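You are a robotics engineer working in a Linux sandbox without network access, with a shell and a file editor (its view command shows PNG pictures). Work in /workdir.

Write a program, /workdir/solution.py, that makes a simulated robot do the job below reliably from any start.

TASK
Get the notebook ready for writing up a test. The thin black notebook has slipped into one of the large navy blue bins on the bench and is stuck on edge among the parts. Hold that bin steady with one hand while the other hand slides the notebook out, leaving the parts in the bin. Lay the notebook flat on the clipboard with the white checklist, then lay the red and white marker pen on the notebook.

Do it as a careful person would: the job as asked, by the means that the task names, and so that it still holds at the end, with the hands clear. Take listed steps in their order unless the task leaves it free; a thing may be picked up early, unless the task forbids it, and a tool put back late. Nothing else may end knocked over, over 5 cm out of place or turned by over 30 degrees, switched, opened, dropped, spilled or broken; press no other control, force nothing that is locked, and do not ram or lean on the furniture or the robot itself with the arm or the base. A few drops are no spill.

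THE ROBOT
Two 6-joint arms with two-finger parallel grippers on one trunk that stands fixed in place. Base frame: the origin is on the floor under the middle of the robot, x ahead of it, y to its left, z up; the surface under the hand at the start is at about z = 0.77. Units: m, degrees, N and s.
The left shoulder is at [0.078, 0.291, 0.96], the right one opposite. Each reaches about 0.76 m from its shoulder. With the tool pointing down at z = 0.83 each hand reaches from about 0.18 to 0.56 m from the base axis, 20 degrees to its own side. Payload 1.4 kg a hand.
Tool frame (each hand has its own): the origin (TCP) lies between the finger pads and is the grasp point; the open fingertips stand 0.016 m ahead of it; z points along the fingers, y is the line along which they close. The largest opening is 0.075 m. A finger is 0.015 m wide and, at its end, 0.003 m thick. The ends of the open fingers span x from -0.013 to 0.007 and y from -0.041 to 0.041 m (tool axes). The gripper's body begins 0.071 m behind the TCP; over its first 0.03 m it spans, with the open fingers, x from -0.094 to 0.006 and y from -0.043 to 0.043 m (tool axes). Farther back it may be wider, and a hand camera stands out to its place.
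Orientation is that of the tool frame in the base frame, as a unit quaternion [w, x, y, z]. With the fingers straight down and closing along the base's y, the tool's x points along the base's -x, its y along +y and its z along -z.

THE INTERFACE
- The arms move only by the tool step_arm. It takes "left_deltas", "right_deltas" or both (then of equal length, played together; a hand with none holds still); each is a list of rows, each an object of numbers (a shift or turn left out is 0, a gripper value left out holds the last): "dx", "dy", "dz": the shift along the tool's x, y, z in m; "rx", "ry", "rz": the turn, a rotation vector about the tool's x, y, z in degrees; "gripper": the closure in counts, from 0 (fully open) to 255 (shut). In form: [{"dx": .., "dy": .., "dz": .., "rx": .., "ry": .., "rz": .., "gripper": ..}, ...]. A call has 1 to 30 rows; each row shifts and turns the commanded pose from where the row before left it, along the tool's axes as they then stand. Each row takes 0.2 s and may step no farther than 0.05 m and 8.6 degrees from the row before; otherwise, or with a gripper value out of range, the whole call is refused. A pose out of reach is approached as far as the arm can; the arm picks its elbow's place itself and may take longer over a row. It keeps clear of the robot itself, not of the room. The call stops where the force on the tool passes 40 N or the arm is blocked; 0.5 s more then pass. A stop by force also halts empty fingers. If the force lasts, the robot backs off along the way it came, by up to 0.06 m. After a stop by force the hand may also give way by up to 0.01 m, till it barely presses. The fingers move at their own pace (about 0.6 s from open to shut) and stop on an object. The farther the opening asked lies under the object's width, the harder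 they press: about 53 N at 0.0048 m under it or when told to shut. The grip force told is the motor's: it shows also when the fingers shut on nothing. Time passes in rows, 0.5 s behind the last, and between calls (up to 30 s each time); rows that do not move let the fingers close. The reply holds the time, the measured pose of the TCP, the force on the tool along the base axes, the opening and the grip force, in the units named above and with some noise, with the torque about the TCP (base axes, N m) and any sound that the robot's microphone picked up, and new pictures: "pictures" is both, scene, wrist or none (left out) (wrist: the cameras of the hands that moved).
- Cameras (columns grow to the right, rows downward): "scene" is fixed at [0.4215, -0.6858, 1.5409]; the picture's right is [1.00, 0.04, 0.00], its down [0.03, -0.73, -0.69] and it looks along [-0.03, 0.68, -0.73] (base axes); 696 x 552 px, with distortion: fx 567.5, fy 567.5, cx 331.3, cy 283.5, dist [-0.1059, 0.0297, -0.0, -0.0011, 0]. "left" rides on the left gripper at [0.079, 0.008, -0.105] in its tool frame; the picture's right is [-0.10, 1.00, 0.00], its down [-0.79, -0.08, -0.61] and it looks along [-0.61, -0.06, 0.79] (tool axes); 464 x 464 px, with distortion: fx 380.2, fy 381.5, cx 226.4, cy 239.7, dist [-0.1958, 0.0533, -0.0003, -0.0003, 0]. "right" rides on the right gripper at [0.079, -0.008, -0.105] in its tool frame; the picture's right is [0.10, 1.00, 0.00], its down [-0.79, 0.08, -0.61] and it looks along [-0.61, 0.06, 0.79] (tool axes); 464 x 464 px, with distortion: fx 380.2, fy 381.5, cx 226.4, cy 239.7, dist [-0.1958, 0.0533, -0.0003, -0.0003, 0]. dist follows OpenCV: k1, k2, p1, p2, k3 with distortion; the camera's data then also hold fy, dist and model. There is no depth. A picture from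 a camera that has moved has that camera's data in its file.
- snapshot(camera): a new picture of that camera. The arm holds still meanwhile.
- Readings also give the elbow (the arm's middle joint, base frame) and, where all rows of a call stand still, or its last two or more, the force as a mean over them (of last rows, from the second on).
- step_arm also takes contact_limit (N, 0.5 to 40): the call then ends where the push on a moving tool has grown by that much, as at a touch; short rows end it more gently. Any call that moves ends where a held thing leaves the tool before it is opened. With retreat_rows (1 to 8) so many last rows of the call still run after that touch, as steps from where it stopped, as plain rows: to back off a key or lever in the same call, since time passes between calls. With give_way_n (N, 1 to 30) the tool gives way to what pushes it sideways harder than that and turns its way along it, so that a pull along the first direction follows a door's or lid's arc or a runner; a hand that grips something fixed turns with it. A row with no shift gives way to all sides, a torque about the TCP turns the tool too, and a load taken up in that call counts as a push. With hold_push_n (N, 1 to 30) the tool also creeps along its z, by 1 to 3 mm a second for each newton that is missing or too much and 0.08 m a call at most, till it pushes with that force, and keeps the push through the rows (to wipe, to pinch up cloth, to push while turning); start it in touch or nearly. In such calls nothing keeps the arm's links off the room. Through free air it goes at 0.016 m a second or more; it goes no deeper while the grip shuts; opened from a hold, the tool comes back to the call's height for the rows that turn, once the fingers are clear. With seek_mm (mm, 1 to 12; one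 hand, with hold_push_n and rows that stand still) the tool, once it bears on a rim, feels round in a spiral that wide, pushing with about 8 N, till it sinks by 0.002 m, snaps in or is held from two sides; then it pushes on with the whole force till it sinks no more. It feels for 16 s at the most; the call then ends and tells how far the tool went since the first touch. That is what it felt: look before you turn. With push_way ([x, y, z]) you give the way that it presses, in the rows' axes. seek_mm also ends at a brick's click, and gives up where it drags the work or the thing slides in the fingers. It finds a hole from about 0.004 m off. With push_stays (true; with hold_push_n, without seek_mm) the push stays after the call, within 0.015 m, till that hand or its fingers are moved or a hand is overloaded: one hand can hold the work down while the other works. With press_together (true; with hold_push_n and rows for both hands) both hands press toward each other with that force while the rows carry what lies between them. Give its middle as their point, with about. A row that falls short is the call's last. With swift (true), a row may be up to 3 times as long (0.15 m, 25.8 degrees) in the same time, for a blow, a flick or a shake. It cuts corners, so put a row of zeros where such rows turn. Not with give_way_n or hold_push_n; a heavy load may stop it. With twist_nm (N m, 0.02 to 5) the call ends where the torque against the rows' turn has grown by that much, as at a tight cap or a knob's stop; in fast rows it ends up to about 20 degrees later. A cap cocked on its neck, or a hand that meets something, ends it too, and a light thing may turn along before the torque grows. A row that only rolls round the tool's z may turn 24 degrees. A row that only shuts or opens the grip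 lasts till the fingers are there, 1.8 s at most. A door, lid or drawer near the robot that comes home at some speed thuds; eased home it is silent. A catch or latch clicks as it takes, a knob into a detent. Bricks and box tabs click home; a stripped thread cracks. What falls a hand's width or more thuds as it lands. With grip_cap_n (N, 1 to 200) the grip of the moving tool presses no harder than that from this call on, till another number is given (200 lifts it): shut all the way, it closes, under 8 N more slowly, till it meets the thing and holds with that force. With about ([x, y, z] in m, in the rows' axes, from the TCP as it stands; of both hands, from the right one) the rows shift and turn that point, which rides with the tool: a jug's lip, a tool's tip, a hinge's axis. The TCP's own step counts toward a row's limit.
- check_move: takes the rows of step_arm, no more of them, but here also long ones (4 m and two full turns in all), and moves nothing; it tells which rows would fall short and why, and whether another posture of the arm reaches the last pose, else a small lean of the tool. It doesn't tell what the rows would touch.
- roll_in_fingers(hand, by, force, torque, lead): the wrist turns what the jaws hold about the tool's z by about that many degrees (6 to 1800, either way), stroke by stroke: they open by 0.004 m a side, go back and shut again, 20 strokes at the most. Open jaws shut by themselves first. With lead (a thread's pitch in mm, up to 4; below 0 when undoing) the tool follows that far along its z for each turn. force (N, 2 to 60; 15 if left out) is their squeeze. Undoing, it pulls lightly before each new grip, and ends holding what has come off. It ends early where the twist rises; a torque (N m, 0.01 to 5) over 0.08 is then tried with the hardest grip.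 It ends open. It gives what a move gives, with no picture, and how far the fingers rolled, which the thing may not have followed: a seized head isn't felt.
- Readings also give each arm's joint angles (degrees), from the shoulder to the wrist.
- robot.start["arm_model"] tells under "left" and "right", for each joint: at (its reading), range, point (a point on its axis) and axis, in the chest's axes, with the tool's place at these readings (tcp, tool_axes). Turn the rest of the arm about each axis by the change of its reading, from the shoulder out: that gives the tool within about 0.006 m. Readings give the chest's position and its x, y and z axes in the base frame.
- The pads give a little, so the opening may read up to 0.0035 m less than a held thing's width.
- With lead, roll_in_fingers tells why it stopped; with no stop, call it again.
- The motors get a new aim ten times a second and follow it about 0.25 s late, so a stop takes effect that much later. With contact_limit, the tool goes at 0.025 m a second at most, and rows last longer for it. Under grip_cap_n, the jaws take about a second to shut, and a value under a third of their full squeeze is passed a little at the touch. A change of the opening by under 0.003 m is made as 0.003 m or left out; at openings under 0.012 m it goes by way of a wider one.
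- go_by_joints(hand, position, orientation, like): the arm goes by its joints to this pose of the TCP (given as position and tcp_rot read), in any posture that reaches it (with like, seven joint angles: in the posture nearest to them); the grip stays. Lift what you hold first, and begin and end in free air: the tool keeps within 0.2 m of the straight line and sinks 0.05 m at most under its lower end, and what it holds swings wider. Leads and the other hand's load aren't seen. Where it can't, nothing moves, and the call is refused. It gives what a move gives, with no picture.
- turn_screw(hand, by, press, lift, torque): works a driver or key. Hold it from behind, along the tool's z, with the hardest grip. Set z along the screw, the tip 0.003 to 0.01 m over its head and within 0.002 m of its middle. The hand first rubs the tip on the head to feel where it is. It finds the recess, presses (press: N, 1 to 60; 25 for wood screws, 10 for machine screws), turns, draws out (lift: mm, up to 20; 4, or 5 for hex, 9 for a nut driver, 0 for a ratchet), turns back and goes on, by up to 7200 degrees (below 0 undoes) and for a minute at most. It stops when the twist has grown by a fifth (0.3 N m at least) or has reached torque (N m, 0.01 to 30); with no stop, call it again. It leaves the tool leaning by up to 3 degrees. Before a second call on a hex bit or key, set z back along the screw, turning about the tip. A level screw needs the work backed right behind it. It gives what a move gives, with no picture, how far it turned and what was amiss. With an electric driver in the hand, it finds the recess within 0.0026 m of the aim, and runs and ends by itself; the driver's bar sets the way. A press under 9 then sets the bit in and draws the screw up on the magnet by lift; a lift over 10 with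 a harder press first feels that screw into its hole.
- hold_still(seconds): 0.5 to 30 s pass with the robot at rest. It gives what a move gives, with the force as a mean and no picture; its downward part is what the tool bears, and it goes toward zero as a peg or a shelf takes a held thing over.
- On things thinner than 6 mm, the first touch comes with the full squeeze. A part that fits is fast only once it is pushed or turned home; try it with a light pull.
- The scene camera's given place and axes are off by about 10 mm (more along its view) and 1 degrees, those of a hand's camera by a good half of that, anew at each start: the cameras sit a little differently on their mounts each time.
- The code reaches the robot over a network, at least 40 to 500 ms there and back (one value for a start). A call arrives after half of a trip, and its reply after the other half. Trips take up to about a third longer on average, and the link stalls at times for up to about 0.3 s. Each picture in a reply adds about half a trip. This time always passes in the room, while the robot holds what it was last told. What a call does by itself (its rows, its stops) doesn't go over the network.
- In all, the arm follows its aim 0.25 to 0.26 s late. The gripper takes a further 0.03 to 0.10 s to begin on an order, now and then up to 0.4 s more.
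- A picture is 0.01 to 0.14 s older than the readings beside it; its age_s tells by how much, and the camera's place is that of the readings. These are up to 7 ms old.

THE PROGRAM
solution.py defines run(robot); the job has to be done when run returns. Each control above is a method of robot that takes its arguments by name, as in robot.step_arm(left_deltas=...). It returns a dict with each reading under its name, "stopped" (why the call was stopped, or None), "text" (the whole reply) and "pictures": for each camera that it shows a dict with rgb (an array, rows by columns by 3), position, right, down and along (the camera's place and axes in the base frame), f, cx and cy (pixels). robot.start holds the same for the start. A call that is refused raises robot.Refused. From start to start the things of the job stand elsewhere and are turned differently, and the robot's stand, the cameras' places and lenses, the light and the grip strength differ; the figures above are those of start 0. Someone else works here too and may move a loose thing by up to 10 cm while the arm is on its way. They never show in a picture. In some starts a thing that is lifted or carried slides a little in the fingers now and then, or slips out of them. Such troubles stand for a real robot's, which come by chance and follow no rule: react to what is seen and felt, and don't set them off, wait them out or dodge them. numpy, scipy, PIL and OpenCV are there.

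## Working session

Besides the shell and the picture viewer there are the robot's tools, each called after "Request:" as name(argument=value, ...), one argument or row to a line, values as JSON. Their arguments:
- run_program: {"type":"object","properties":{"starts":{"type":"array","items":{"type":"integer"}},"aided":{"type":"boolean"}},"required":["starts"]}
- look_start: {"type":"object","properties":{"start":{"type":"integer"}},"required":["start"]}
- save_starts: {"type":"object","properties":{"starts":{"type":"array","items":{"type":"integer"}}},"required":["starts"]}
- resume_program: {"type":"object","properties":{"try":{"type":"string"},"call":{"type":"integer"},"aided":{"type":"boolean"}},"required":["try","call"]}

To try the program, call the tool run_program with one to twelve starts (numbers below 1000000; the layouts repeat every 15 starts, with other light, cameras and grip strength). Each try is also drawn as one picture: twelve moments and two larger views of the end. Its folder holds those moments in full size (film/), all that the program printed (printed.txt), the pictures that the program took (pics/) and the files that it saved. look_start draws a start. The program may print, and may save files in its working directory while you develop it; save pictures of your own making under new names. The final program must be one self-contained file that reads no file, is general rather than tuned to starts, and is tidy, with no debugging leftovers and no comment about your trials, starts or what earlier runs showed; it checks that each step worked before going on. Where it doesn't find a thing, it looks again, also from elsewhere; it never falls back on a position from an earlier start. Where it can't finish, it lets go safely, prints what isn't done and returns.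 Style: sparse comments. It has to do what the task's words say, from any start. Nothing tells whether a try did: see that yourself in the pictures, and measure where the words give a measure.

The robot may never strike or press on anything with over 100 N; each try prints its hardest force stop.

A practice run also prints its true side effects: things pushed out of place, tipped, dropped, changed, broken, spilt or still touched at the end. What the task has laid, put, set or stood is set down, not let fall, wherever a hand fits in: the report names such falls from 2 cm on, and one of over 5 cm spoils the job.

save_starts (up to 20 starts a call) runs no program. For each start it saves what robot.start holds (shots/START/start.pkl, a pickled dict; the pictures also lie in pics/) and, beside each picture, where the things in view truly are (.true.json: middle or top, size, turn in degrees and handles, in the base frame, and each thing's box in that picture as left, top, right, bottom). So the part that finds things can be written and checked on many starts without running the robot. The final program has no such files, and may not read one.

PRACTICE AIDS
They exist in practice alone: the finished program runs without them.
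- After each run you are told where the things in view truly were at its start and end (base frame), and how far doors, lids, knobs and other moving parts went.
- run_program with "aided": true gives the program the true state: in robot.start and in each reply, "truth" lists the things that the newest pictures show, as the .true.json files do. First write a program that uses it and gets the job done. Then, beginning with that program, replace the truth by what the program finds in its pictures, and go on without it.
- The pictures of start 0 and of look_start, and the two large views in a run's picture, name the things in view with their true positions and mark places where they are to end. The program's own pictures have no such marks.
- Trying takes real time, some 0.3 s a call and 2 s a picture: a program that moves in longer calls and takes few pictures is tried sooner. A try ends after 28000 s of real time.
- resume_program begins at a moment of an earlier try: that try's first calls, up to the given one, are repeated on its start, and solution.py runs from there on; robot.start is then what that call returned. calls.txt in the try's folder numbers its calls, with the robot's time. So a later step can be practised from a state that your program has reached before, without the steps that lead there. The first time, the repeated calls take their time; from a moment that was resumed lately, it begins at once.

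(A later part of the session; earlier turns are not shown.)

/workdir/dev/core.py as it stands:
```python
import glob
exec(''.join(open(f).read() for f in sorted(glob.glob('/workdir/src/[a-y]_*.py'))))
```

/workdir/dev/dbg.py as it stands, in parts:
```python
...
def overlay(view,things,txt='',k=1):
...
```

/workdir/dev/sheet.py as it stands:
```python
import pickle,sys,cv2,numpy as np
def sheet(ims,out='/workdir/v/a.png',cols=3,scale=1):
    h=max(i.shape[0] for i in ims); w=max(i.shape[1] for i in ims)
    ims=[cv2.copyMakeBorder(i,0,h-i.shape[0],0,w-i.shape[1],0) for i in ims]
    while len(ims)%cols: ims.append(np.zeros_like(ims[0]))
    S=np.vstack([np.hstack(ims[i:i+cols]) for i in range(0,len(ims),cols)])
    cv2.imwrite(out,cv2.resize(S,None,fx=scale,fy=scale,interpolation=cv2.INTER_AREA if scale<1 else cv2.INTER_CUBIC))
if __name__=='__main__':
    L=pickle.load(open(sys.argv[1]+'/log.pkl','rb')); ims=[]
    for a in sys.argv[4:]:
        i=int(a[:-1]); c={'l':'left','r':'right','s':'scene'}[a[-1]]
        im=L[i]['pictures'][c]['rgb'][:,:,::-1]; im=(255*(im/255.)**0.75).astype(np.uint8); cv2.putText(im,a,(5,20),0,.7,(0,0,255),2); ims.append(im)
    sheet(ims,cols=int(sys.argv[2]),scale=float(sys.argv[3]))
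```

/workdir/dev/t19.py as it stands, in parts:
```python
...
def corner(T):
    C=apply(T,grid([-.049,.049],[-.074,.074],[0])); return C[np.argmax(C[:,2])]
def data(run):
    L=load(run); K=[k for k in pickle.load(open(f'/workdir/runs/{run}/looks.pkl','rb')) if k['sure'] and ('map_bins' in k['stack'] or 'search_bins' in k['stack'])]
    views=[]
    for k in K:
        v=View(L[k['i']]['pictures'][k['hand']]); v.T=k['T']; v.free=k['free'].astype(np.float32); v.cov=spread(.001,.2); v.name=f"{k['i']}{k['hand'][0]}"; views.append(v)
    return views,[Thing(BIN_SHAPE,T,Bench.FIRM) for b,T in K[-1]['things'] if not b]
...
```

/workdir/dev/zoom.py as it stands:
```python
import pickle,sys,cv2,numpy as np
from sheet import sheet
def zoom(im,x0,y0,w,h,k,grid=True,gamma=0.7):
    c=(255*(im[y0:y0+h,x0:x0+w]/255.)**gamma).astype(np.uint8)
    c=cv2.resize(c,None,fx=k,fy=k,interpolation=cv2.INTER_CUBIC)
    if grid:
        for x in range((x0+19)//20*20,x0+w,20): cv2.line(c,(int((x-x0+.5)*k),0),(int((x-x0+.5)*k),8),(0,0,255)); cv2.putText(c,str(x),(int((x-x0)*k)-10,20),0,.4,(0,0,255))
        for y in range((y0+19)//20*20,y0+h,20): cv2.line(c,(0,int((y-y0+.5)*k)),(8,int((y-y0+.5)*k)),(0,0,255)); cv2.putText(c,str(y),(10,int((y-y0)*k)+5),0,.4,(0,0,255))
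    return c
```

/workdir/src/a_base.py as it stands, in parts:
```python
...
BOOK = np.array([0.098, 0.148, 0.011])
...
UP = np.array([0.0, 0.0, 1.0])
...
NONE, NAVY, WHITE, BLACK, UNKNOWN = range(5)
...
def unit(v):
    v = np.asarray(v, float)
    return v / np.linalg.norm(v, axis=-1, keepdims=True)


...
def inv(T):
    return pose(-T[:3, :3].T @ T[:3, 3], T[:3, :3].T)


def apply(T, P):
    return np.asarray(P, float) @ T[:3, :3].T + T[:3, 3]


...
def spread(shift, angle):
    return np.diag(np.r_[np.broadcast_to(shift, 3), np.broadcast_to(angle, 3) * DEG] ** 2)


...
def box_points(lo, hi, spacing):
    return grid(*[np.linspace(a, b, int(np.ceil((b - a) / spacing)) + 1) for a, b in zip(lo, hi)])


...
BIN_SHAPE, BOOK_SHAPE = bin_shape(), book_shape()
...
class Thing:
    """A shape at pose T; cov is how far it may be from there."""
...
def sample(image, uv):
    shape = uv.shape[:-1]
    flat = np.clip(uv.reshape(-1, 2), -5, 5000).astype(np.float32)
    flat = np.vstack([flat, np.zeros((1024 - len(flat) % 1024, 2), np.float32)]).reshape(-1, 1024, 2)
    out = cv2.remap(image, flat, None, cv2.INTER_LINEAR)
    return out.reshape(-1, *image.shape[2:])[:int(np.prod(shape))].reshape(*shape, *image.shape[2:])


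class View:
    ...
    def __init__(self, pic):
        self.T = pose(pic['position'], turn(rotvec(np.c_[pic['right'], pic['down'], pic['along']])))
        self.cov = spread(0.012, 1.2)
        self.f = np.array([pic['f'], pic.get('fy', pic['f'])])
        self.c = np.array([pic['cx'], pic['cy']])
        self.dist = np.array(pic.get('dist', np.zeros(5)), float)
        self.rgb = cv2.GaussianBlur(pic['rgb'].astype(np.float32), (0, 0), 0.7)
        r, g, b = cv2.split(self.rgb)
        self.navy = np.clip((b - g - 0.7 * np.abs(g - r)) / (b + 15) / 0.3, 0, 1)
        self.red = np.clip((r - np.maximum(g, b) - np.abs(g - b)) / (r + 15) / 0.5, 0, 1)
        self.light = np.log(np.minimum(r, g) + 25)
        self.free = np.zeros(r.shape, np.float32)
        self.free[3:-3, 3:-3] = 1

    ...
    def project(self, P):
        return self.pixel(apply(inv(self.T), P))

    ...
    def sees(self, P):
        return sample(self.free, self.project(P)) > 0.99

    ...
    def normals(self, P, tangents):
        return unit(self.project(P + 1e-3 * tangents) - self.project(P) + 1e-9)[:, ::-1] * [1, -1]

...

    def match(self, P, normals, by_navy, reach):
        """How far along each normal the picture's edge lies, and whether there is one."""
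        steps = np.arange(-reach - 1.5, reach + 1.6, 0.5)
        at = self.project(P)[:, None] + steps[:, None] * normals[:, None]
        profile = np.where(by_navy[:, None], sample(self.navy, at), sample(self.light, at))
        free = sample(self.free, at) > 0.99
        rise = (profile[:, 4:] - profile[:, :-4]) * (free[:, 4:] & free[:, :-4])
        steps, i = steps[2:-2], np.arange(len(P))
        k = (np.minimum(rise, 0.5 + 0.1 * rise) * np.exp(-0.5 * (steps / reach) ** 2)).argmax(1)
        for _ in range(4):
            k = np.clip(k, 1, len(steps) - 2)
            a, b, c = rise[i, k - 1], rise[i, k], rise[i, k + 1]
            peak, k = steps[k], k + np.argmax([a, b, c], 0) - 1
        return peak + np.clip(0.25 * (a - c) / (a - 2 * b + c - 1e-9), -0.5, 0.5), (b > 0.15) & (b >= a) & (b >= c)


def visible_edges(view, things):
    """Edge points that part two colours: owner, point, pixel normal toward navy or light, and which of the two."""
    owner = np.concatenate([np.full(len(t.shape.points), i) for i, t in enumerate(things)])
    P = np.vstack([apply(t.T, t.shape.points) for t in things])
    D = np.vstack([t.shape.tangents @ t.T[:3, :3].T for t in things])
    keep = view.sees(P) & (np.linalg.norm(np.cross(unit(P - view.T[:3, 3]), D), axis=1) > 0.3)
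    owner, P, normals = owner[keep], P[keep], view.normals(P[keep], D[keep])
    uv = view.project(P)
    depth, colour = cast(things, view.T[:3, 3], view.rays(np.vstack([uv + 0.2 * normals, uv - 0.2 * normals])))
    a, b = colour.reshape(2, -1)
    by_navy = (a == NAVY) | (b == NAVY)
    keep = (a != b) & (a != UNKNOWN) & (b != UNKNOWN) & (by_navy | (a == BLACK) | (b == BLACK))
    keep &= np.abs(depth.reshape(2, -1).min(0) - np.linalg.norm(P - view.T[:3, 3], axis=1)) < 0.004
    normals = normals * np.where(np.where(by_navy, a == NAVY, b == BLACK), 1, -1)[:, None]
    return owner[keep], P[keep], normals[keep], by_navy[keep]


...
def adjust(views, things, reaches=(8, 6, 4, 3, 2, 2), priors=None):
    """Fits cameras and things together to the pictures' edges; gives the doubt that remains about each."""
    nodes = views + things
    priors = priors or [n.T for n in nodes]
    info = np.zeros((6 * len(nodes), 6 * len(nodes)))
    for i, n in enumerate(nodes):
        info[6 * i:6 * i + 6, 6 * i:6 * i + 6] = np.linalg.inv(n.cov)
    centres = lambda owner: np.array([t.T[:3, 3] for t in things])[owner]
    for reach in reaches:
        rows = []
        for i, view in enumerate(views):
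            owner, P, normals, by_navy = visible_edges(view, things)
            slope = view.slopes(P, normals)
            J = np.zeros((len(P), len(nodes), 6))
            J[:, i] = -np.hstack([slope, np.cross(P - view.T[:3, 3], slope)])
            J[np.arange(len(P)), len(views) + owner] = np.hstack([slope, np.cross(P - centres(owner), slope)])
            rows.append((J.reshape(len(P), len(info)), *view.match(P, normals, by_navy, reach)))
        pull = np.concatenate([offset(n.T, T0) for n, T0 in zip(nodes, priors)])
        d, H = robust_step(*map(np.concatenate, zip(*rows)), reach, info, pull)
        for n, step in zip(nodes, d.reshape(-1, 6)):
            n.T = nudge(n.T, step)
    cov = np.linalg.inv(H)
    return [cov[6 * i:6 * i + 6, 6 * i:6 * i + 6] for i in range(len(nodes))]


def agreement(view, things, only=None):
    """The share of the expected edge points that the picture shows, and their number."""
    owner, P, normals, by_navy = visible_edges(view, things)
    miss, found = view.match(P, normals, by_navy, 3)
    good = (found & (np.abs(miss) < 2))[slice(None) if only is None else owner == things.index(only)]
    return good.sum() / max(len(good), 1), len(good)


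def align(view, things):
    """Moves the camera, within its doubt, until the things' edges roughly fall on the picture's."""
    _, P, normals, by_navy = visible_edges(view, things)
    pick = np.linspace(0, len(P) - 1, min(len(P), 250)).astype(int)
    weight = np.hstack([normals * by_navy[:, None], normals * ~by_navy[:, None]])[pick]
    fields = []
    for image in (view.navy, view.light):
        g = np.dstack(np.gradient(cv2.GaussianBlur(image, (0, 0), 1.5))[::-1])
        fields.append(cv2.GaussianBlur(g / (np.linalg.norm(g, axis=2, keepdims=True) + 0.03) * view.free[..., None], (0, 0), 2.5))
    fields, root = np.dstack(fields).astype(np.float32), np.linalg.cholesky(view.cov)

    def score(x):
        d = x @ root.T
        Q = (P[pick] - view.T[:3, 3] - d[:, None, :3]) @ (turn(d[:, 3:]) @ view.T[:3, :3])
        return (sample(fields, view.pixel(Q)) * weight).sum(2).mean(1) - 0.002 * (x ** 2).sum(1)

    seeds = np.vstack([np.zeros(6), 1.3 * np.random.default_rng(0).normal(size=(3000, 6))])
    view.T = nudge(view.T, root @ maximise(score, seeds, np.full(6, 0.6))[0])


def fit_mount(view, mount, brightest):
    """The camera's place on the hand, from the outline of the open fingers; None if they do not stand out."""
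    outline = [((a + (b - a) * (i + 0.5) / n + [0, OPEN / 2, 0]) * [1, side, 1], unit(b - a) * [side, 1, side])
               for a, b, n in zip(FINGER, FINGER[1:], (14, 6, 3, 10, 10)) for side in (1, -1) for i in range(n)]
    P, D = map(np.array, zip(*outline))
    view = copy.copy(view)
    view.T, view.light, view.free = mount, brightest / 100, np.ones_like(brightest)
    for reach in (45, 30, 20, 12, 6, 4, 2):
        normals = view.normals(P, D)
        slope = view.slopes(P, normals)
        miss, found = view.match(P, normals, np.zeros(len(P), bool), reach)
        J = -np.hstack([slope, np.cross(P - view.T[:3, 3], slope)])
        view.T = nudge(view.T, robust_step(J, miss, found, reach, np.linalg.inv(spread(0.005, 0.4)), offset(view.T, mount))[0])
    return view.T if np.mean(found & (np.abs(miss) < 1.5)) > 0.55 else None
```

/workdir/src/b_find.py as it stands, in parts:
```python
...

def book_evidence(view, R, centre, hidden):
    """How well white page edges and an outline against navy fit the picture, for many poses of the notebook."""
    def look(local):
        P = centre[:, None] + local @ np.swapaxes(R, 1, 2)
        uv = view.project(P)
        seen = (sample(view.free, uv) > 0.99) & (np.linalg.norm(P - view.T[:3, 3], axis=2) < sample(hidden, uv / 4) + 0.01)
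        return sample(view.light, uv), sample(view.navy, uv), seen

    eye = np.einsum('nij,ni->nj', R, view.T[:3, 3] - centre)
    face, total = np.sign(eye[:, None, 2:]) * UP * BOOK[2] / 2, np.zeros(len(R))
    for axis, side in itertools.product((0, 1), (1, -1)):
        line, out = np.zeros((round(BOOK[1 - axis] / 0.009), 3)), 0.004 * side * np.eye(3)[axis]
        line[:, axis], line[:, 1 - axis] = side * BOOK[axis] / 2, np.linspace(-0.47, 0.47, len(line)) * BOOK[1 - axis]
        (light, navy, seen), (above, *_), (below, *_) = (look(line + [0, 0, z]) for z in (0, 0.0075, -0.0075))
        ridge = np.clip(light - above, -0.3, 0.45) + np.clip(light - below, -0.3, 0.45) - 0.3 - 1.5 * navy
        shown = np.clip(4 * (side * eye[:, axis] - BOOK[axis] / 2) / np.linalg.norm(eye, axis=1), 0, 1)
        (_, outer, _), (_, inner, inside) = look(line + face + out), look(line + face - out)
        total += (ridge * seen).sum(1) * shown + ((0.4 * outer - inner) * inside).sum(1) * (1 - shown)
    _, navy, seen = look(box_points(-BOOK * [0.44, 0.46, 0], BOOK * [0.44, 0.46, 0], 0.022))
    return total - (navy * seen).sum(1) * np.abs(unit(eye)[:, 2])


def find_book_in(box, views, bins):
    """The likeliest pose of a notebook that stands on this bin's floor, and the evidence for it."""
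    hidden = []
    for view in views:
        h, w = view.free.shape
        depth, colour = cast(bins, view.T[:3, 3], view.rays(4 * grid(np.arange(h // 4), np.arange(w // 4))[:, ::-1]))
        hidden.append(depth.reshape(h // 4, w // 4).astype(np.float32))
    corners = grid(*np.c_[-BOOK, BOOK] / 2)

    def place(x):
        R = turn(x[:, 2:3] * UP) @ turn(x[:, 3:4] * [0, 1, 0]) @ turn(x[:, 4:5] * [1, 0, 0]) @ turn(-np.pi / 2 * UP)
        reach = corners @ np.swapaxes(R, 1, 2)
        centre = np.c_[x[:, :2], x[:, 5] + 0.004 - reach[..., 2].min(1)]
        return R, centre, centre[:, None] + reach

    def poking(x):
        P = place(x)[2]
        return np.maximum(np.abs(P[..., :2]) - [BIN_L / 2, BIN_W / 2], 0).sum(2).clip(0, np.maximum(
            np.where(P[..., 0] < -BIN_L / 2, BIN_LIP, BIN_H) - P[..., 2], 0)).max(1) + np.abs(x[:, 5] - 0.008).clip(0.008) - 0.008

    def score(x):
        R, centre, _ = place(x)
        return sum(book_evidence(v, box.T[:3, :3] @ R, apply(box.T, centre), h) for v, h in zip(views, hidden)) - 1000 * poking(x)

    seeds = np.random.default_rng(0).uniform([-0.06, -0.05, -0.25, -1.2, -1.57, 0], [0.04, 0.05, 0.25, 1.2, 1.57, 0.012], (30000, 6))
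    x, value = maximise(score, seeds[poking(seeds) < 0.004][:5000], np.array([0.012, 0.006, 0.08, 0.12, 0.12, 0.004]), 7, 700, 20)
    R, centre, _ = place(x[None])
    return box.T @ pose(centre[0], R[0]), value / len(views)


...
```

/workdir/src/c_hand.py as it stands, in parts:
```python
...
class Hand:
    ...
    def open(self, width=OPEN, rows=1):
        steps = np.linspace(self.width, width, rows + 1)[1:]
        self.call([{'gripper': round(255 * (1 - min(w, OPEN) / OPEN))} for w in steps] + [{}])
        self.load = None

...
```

View /workdir/v/a.png

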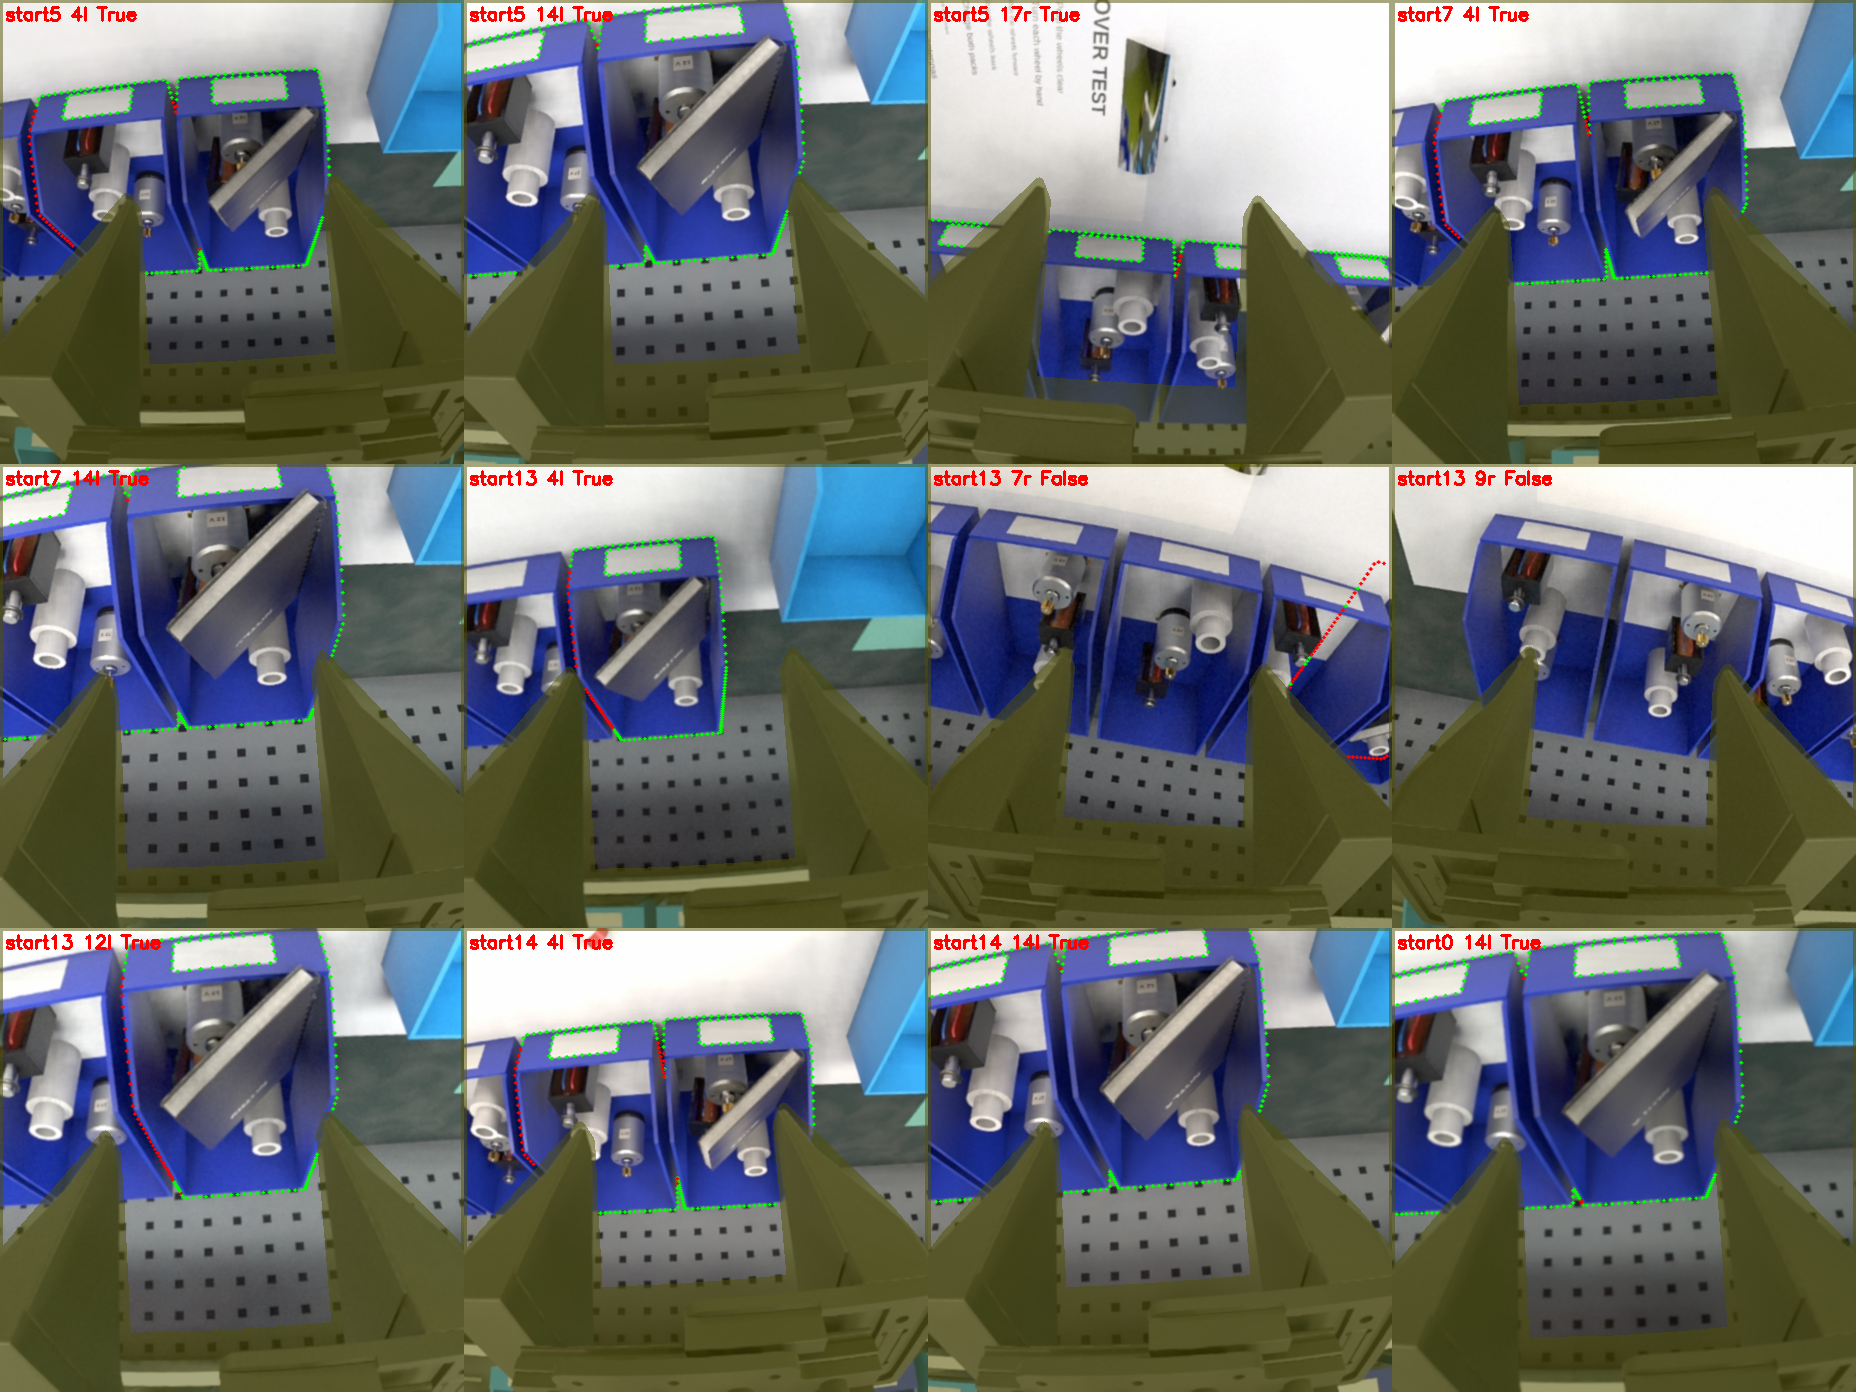

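```bash
cd /workdir/dev && cat > t21.py <<'E'
from t19 import *
from zoom import zoom
ims=[]
for run in ['009_start0','010_start5','010_start7','010_start14']:
    views,bins=data(run); box=max(bins,key=lambda b:b.T[1,3]); v=[v for v in views if v.name.endswith('l')][1]
    T=box.T@TRUE
    uv=v.project(apply(T,box_points(-BOOK*[.44,.46,0],BOOK*[.44,.46,0],.022)))
    print(run,'navy',np.percentile(sample(v.navy,uv),[10,50,90]),'rgb',np.median(sample(v.rgb,uv),0),'white',np.percentile(v.light,90),'light',np.percentile(sample(v.light,uv),[10,50,90]))
    im=overlay(v,bins+[Thing(BOOK_SHAPE,T,None)],k=2)[:600,250:750]
    nav=cv2.resize(cv2.cvtColor((255*v.navy).astype(np.uint8),cv2.COLOR_GRAY2BGR),None,fx=2,fy=2)[:600,250:750]
    ims.append(np.vstack([im,nav]))
sheet(ims,cols=4,scale=.9)
E
python3 t21.py
```

```text
009_start0 navy [0.     0.2886 0.9832] rgb [46.2579 46.1844 61.7495] white 5.2005677 light [4.0208 4.261  4.9878]
010_start5 navy [0.     0.3955 1.    ] rgb [52.4891 52.2659 70.8853] white 5.211639 light [4.0396 4.3447 5.1424]
010_start7 navy [0.     0.4838 1.    ] rgb [46.0334 46.9041 69.2572] white 5.2171373 light [3.9847 4.2631 5.174 ]
010_start14 navy [0.     0.2248 0.8548] rgb [53.0615 50.2685 62.9782] white 5.1199913 light [3.9644 4.3192 5.1792]
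```

View /workdir/v/a.png

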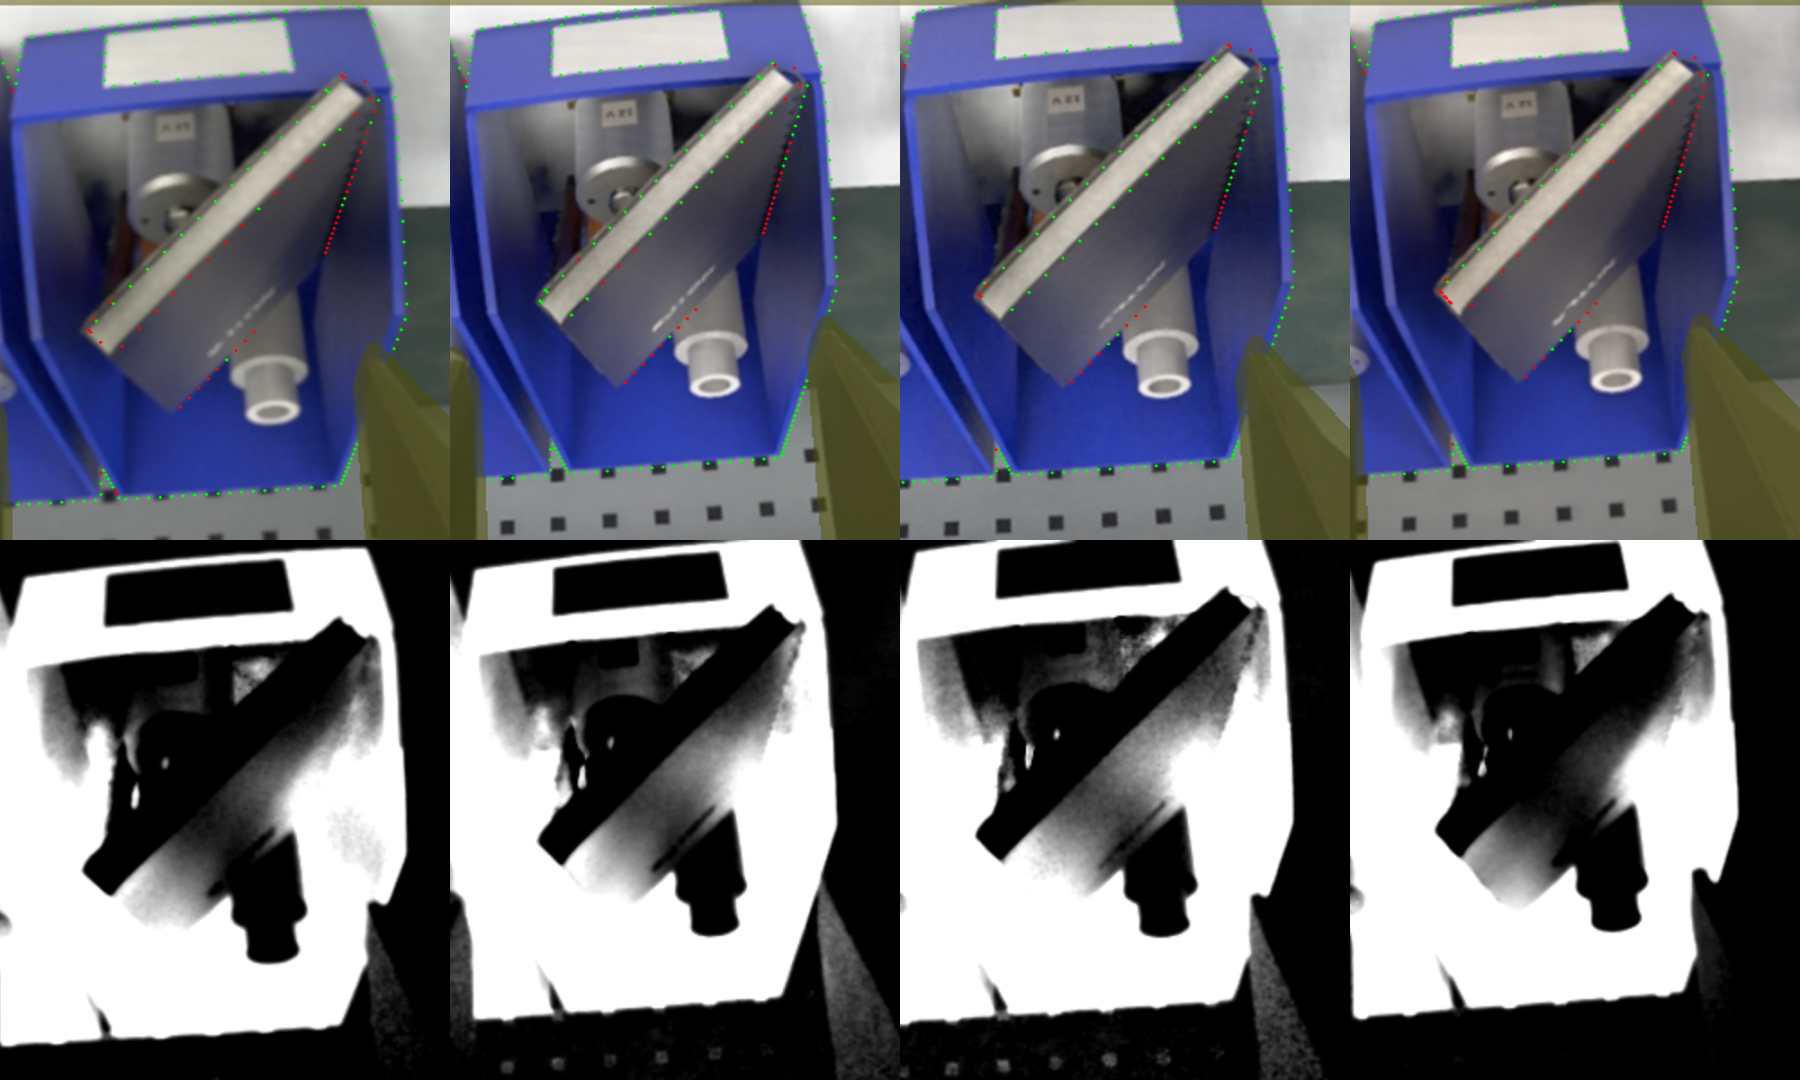

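```bash
cd /workdir/dev && cat > t21.py <<'E'
from t19 import *
from zoom import zoom
ims=[]
for run,w in [('009_start0',-1),('010_start5',1),('010_start7',1),('010_start14',1),('010_start8',-1),('010_start3',1)]:
    views,bins=data(run); box=max(bins,key=lambda b:b.T[1,3]); print(run,[v.name for v in views]); v=[v for v in views if v.name.endswith('l')][1] if w>0 else views[-1]
    T=box.T@TRUE
    r,g,b=cv2.split(v.rgb); ratio=np.clip((b-g-.7*abs(g-r))/(b+15)/.8,0,1)
    c=v.project(T[:3,3]).astype(int); y0=max(c[1]-130,0); x0=max(c[0]-110,0)
    cut=lambda im:cv2.resize(im[y0:y0+240,x0:x0+200],None,fx=1.5,fy=1.5)
    ims.append(np.vstack([cut(overlay(v,[])),cut(cv2.applyColorMap((255*ratio).astype(np.uint8),cv2.COLORMAP_TURBO))]))
sheet(ims,cols=6,scale=1)
E
python3 t21.py
```

```text
009_start0 ['4l', '7r', '9r', '11r', '14l', '17r']
010_start5 ['4l', '7r', '9r', '11r', '14l']
010_start7 ['4l', '7r', '9r', '11r', '14l', '17r', '19r', '21r']
010_start14 ['4l', '7r', '9r', '11r', '14l', '17r', '19r', '21r']
010_start8 ['4l', '7r', '9r', '11r', '14l', '17r']
010_start3 ['4l', '7r', '9r', '11r']Traceback (most recent call last):
  File "/workdir/dev/t21.py", line 5, in <module>
    views,bins=data(run); box=max(bins,key=lambda b:b.T[1,3]); print(run,[v.name for v in views]); v=[v for v in views if v.name.endswith('l')][1] if w>0 else views[-1]
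                                                                                                     ~~~~~~~~~~~~~~~~~~~~~~~~~~~~~~~~~~~~~~~~~~^^^
IndexError: list index out of range
```

View /workdir/v/a.png

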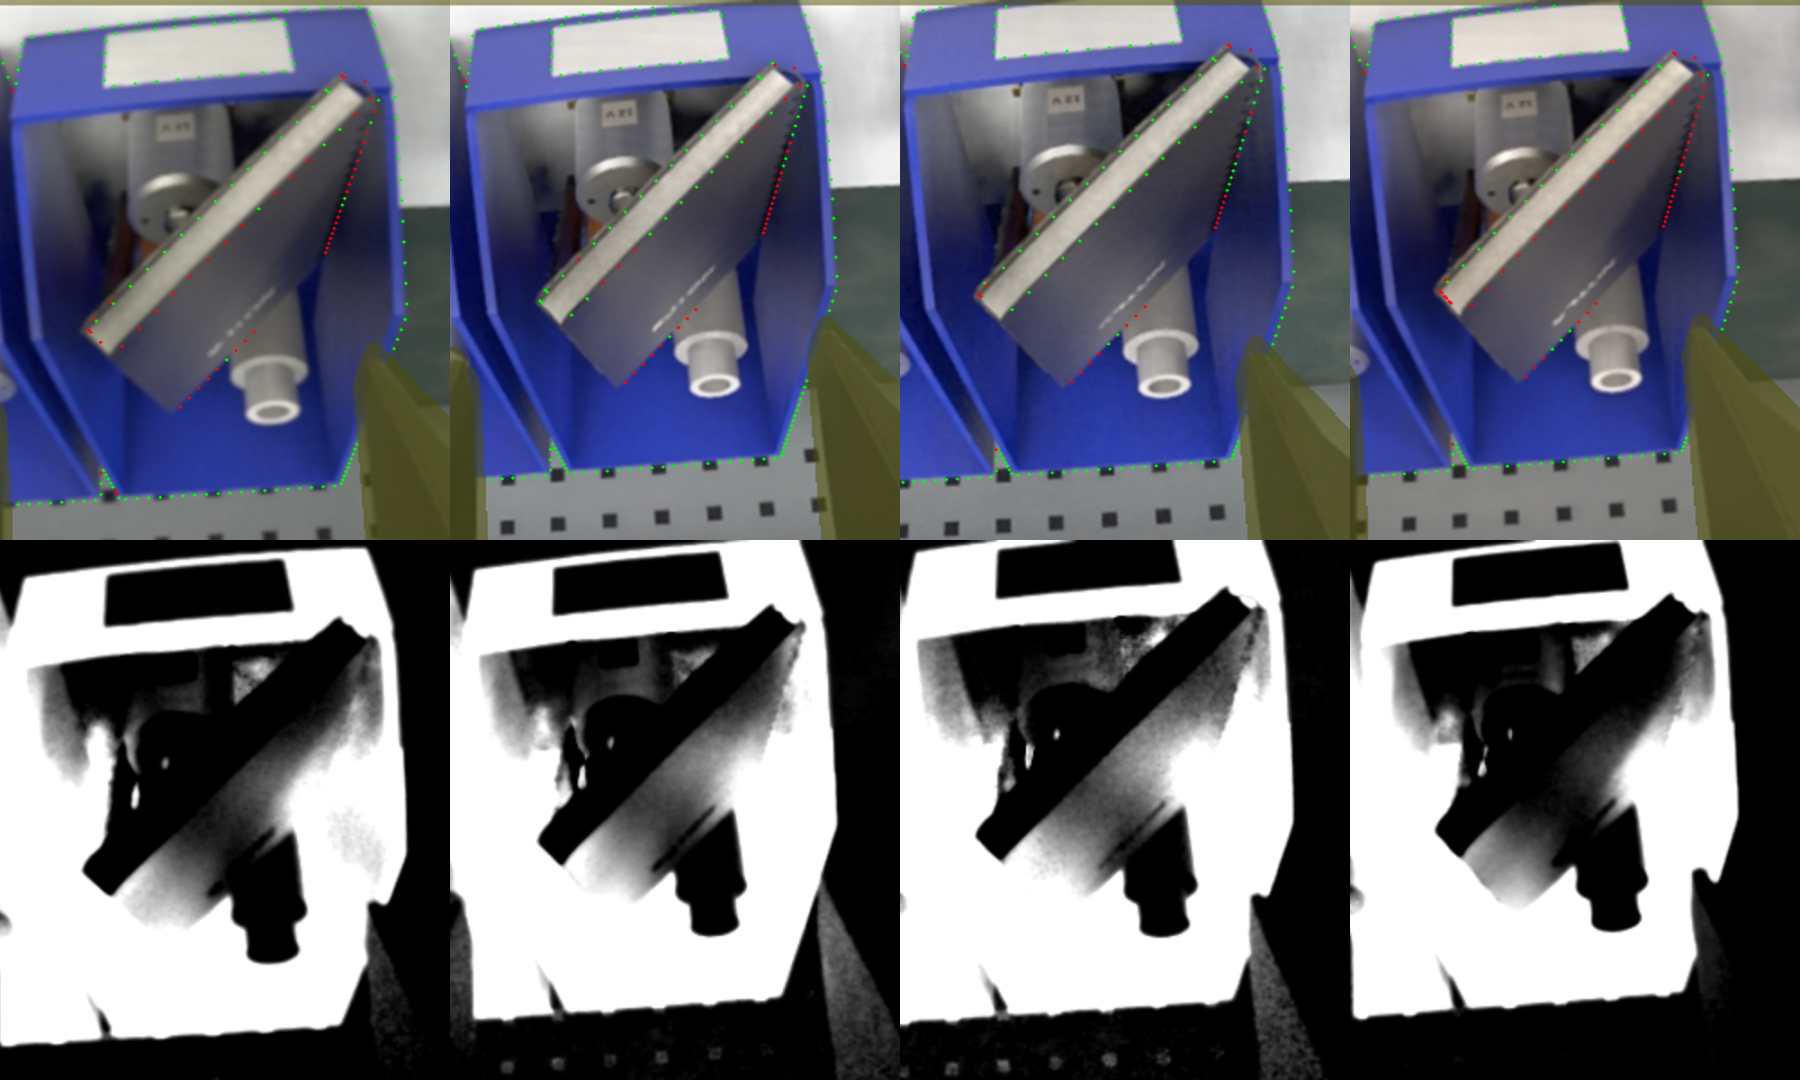

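```bash
cd /workdir/dev && sed -i "s/,('010_start3',1)//" t21.py && python3 t21.py
```

```text
009_start0 ['4l', '7r', '9r', '11r', '14l', '17r']
010_start5 ['4l', '7r', '9r', '11r', '14l']
010_start7 ['4l', '7r', '9r', '11r', '14l', '17r', '19r', '21r']
010_start14 ['4l', '7r', '9r', '11r', '14l', '17r', '19r', '21r']
010_start8 ['4l', '7r', '9r', '11r', '14l', '17r']
```

View /workdir/v/a.png

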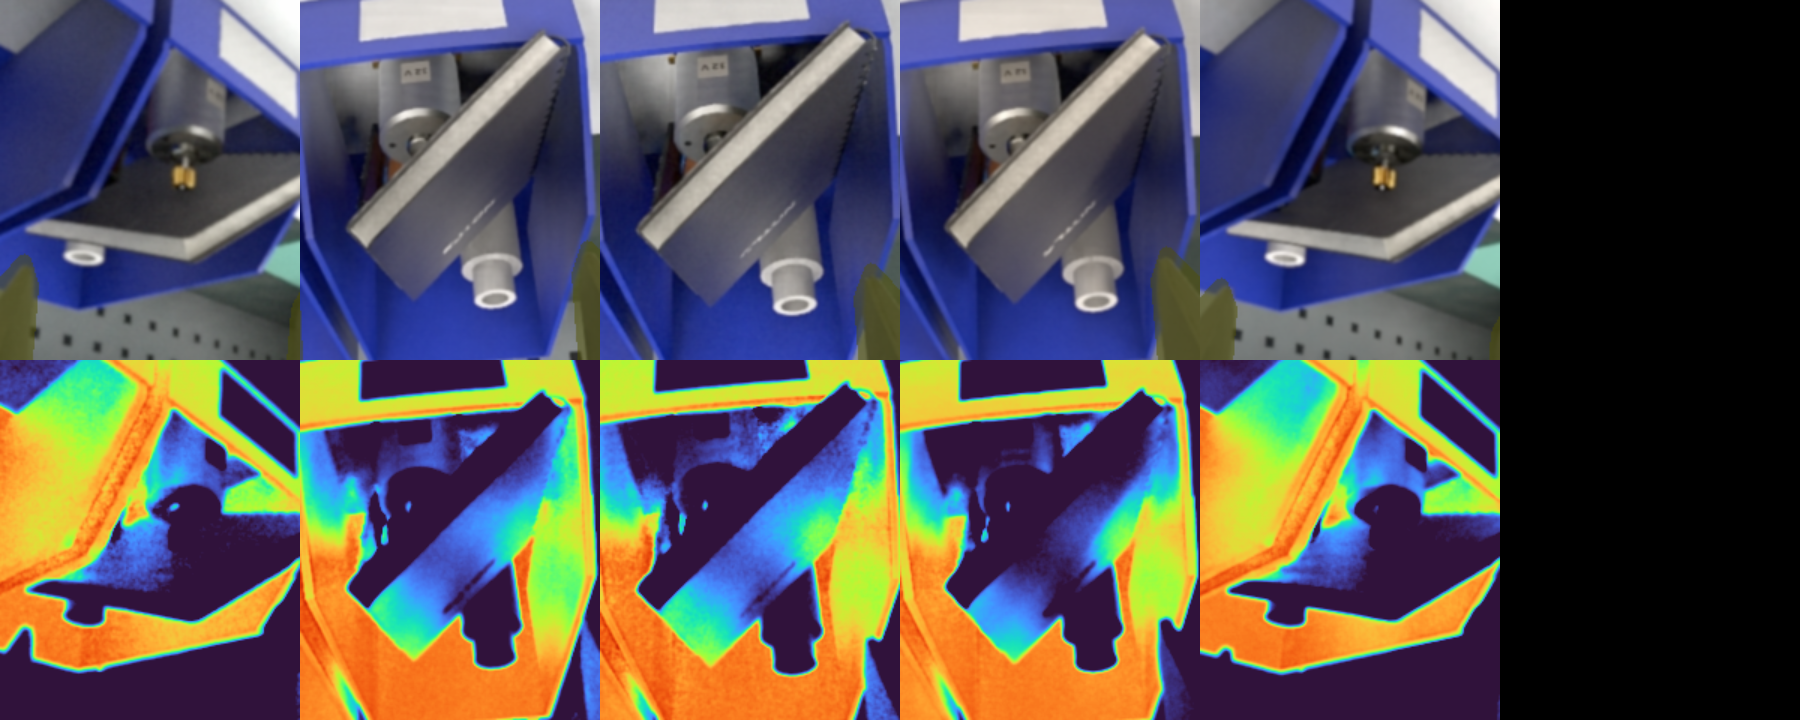

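```bash
cd /workdir && python3 - <<'E'
import re
a=open('src/a_base.py').read()
a=a.replace("""        self.navy = np.clip((b - g - 0.7 * np.abs(g - r)) / (b + 15) / 0.3, 0, 1)
""","""        self.blue = np.clip((b - g - 0.7 * np.abs(g - r)) / (b + 15) / 0.6, 0, 1)
        self.navy = np.minimum(2 * self.blue, 1)
""")
a=a.replace("""        self.free = np.zeros(r.shape, np.float32)
""","""        self.channels = np.dstack([self.light, self.navy, self.blue])
        self.free = np.zeros(r.shape, np.float32)
""")
a=a.replace("def match(self, P, normals, by_navy, reach):","def match(self, P, normals, channel, reach):")
a=a.replace("profile = np.where(by_navy[:, None], sample(self.navy, at), sample(self.light, at))","profile = sample(self.channels, at)[np.arange(len(P)), :, channel]")
a=a.replace('''"""Edge points that part two colours: owner, point, pixel normal toward navy or light, and which of the two."""''','''"""Edge points that part two colours: owner, point, and the pixel normal along which which channel rises."""''')
a=a.replace("""    return owner[keep], P[keep], normals[keep], by_navy[keep]
""","""    channel = by_navy * np.where((a == BLACK) | (b == BLACK), 2, 1)
    return owner[keep], P[keep], normals[keep], channel[keep]
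""")
a=a.replace("owner, P, normals, by_navy = visible_edges","owner, P, normals, channel = visible_edges").replace("view.match(P, normals, by_navy,","view.match(P, normals, channel,")
a=a.replace("_, P, normals, by_navy = visible_edges","_, P, normals, channel = visible_edges")
a=a.replace("weight = np.hstack([normals * by_navy[:, None], normals * ~by_navy[:, None]])[pick]","weight = np.hstack([normals * (channel > 0)[:, None], normals * (channel == 0)[:, None]])[pick]")
a=a.replace("view.T, view.light, view.free = mount, brightest / 100, np.ones_like(brightest)","view.T, view.channels, view.free = mount, np.dstack([brightest / 100] * 3), np.ones_like(brightest)")
a=a.replace("np.zeros(len(P), bool), reach)","0, reach)")
open('src/a_base.py','w').write(a)
b=open('src/b_find.py').read()
i=b.index('def book_evidence'); j=b.index('def find_book_in')
b=b[:i]+'''def book_evidence(view, R, centre, hidden):
    """How well white page edges and an outline against navy fit the picture, for many poses of the notebook."""
    def look(local):
        P = centre[:, None] + local @ np.swapaxes(R, 1, 2)
        uv = view.project(P)
        seen = (sample(view.free, uv) > 0.99) & (np.linalg.norm(P - view.T[:3, 3], axis=2) < sample(hidden, uv / 4) + 0.01)
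        return (*np.moveaxis(sample(view.channels, uv), -1, 0), seen)

    eye = np.einsum('nij,ni->nj', R, view.T[:3, 3] - centre)
    face, total = np.sign(eye[:, None, 2:]) * UP * BOOK[2] / 2, np.zeros(len(R))
    for axis, side in itertools.product((0, 1), (1, -1)):
        line, out = np.zeros((round(BOOK[1 - axis] / 0.009), 3)), 0.005 * side * np.eye(3)[axis]
        line[:, axis], line[:, 1 - axis] = side * BOOK[axis] / 2, np.linspace(-0.47, 0.47, len(line)) * BOOK[1 - axis]
        (light, navy, _, seen), (above, *_), (below, *_) = (look(line + [0, 0, z]) for z in (0, 0.0075, -0.0075))
        ridge = np.clip(light - above, -0.3, 0.5) + np.clip(light - below, -0.3, 0.5) - 0.3 - navy
        shown = np.clip(4 * (side * eye[:, axis] - BOOK[axis] / 2) / np.linalg.norm(eye, axis=1), 0, 1)
        (_, _, outer, _), (_, _, inner, inside) = look(line + face + out), look(line + face - out)
        total += (ridge * seen).sum(1) * shown + (np.clip(outer - inner, -0.3, 0.3) * inside).sum(1) * (1 - shown)
    _, _, blue, seen = look(box_points(-BOOK * [0.44, 0.46, 0], BOOK * [0.44, 0.46, 0], 0.022))
    return total - (np.clip(3 * blue - 1.5, 0, 1) * seen).sum(1) * np.sqrt(np.abs(unit(eye)[:, 2]))


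'''+b[j:]
open('src/b_find.py','w').write(b)
E
cd dev; python3 t19.py
```

```text
009_start0 ['4l', '7r', '14l', '17r'] 14.5 0.75 e0 [ 2. -4.  1.] e [ 1. -2. -1.] 1.8s | -2.2/0.18 -0.9/0.00 2.0/0.29 6.8/0.32
010_start1 ['4l', '7r', '14l'] 14.4 0.82 e0 [ 1. -2. -2.] e [ 1. -2. -1.] 1.4s | -1.0/0.18 -2.0/0.20 -1.0/0.22 -0.8/0.34
010_start11 ['4l', '7r', '14l'] 13.8 0.79 e0 [ 3. -2. -3.] e [ 1. -1. -1.] 1.4s | -1.6/0.41 0.0/0.20 -1.4/0.33 -0.3/0.20
010_start13 ['4l', '12l', '15r'] 15.2 0.74 e0 [ 4. -1. -3.] e [ 0. -2. -0.] 1.0s |
010_start14 ['4l', '7r', '14l'] 13.3 0.79 e0 [ 0. -4.  1.] e [-1. -2. -0.] 1.3s | -0.8/0.15 -0.2/0.31 -0.2/0.14 -2.5/0.36
010_start2 ['4l', '7r', '14l'] 12.4 0.76 e0 [ 1. -3. -3.] e [ 1. -1. -1.] 1.3s | -1.0/0.30 0.9/0.17 -1.1/0.16 1.4/0.20
010_start3 ['4l', '7r'] 11.8 0.92 e0 [ 1. -2. -4.] e [ 2. -2. -2.] 0.9s | 2.3/0.31 -0.3/0.21 -1.0/0.14 9.4/0.28
010_start5 ['4l', '14l'] 15.7 0.74 e0 [ 1. -3. -1.] e [-4. -1.  1.] 0.9s | -1.0/0.07 1.1/0.15 -0.2/0.37 8.7/0.20
010_start7 ['4l', '14l'] 15.4 0.86 e0 [ 2. -1.  3.] e [-2. -1.  0.] 0.9s | -0.3/0.17 -0.4/0.39 0.7/0.14 -1.4/0.13
010_start8 ['4l', '7r', '14l', '17r'] 15.1 0.77 e0 [ 1. -2. -1.] e [ 1. -1. -0.] 1.7s | -2.2/0.14 -1.3/0.08 -2.5/0.10 10.0/0.16
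```

```bash
cd /workdir/dev && cat > t22.py <<'E'
from t19 import *
orig=np.random.default_rng
for run in ['009_start0']+[os.path.basename(p) for p in sorted(glob.glob('../runs/010_*')) if 'start10' not in p]:
    views,bins=data(run); out=[]
    box=max(bins,key=lambda b:b.T[1,3])
    rim=apply(box.T,box_points((-0.08,-0.05,0.08),(0.04,0.05,0.08),0.02)); allv=[v for v in views if v.sees(rim).mean()>.6]
    for use in (allv[:1],allv):
      for s in range(1,6):
        np.random.default_rng=lambda k=0:orig(k+s*7)
        T,val=find_book_in(box,use,bins); book=Thing(BOOK_SHAPE,T,spread(.006,5)); vs=[copy.copy(v) for v in use]; bs=[copy.copy(b) for b in bins]
        adjust(vs,bs+[book]); ag=[agreement(v,bs+[book],book) for v in vs]; a=sum(x*n for x,n in ag)/sum(n for x,n in ag)
        ang=np.degrees(np.arccos(abs((inv(box.T)@book.T)[:3,2]@TRUE[:3,2])))
        out.append(f"{val:.0f}/{a:.2f}/{np.linalg.norm(corner(inv(box.T)@book.T)-corner(TRUE))*1e3:.0f}/{ang:.0f}")
      out.append('|')
    print(run[4:],*out)
E
python3 t22.py
```

```text
start0 16/0.68/7/1 16/0.65/3/0 16/0.69/6/1 16/0.89/7/1 16/0.62/5/1 | 14/0.75/2/0 14/0.75/2/0 15/0.75/2/0 14/0.75/2/0 12/0.75/2/0 |
start1 13/0.79/17/0 15/0.86/7/0 15/0.85/10/0 15/0.78/5/0 6/0.28/85/88 | 14/0.81/2/0 14/0.81/2/0 14/0.82/2/0 14/0.82/2/0 2/0.06/115/44 |
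start11 15/0.90/8/0 15/0.93/10/0 14/0.56/44/6 15/0.90/5/0 15/0.93/4/0 | 14/0.80/1/0 13/0.81/1/0 14/0.81/1/0 14/0.79/2/0 14/0.80/1/0 |
start13 15/0.64/15/1 15/0.59/11/0 15/0.77/22/1 15/0.72/10/0 15/0.75/23/1 | 15/0.74/2/0 15/0.73/2/0 15/0.74/2/0 15/0.73/2/0 15/0.74/2/0 |
start14 16/0.87/2/0 16/0.87/6/0 16/0.86/10/0 17/0.88/4/0 14/0.87/15/0 | 13/0.77/3/0 13/0.79/2/0 13/0.79/2/0 13/0.79/2/0 13/0.78/2/0 |
start2 14/0.95/7/1 14/0.98/8/0 14/0.97/8/1 14/0.98/8/0 13/0.90/14/1 | 13/0.76/2/0 13/0.76/2/0 12/0.76/2/0 13/0.76/2/0 11/0.77/2/0 |
start3 15/0.96/8/0 15/0.95/7/1 15/0.96/10/0 15/0.96/9/0 6/0.21/76/86 | 12/0.90/8/0 10/0.84/23/1 12/0.90/8/0 12/0.91/2/0 4/0.25/95/57 |
start5 16/0.79/4/0 16/0.79/4/0 15/0.69/9/0 16/0.72/6/1 16/0.78/4/0 | 16/0.77/2/0 16/0.74/4/0 16/0.76/5/0 16/0.74/4/0 16/0.74/4/0 |
start7 16/0.88/5/0 15/0.85/7/0 14/0.82/10/0 15/0.88/5/0 8/0.22/55/84 | 16/0.82/2/0 15/0.85/2/0 16/0.86/1/0 16/0.81/3/0 16/0.86/2/0 |
start8 15/0.75/5/0 15/0.75/6/0 15/0.77/5/0 15/0.75/8/0 15/0.76/3/0 | 15/0.78/2/0 14/0.78/2/0 15/0.78/2/0 15/0.78/2/0 15/0.78/2/0 |
```

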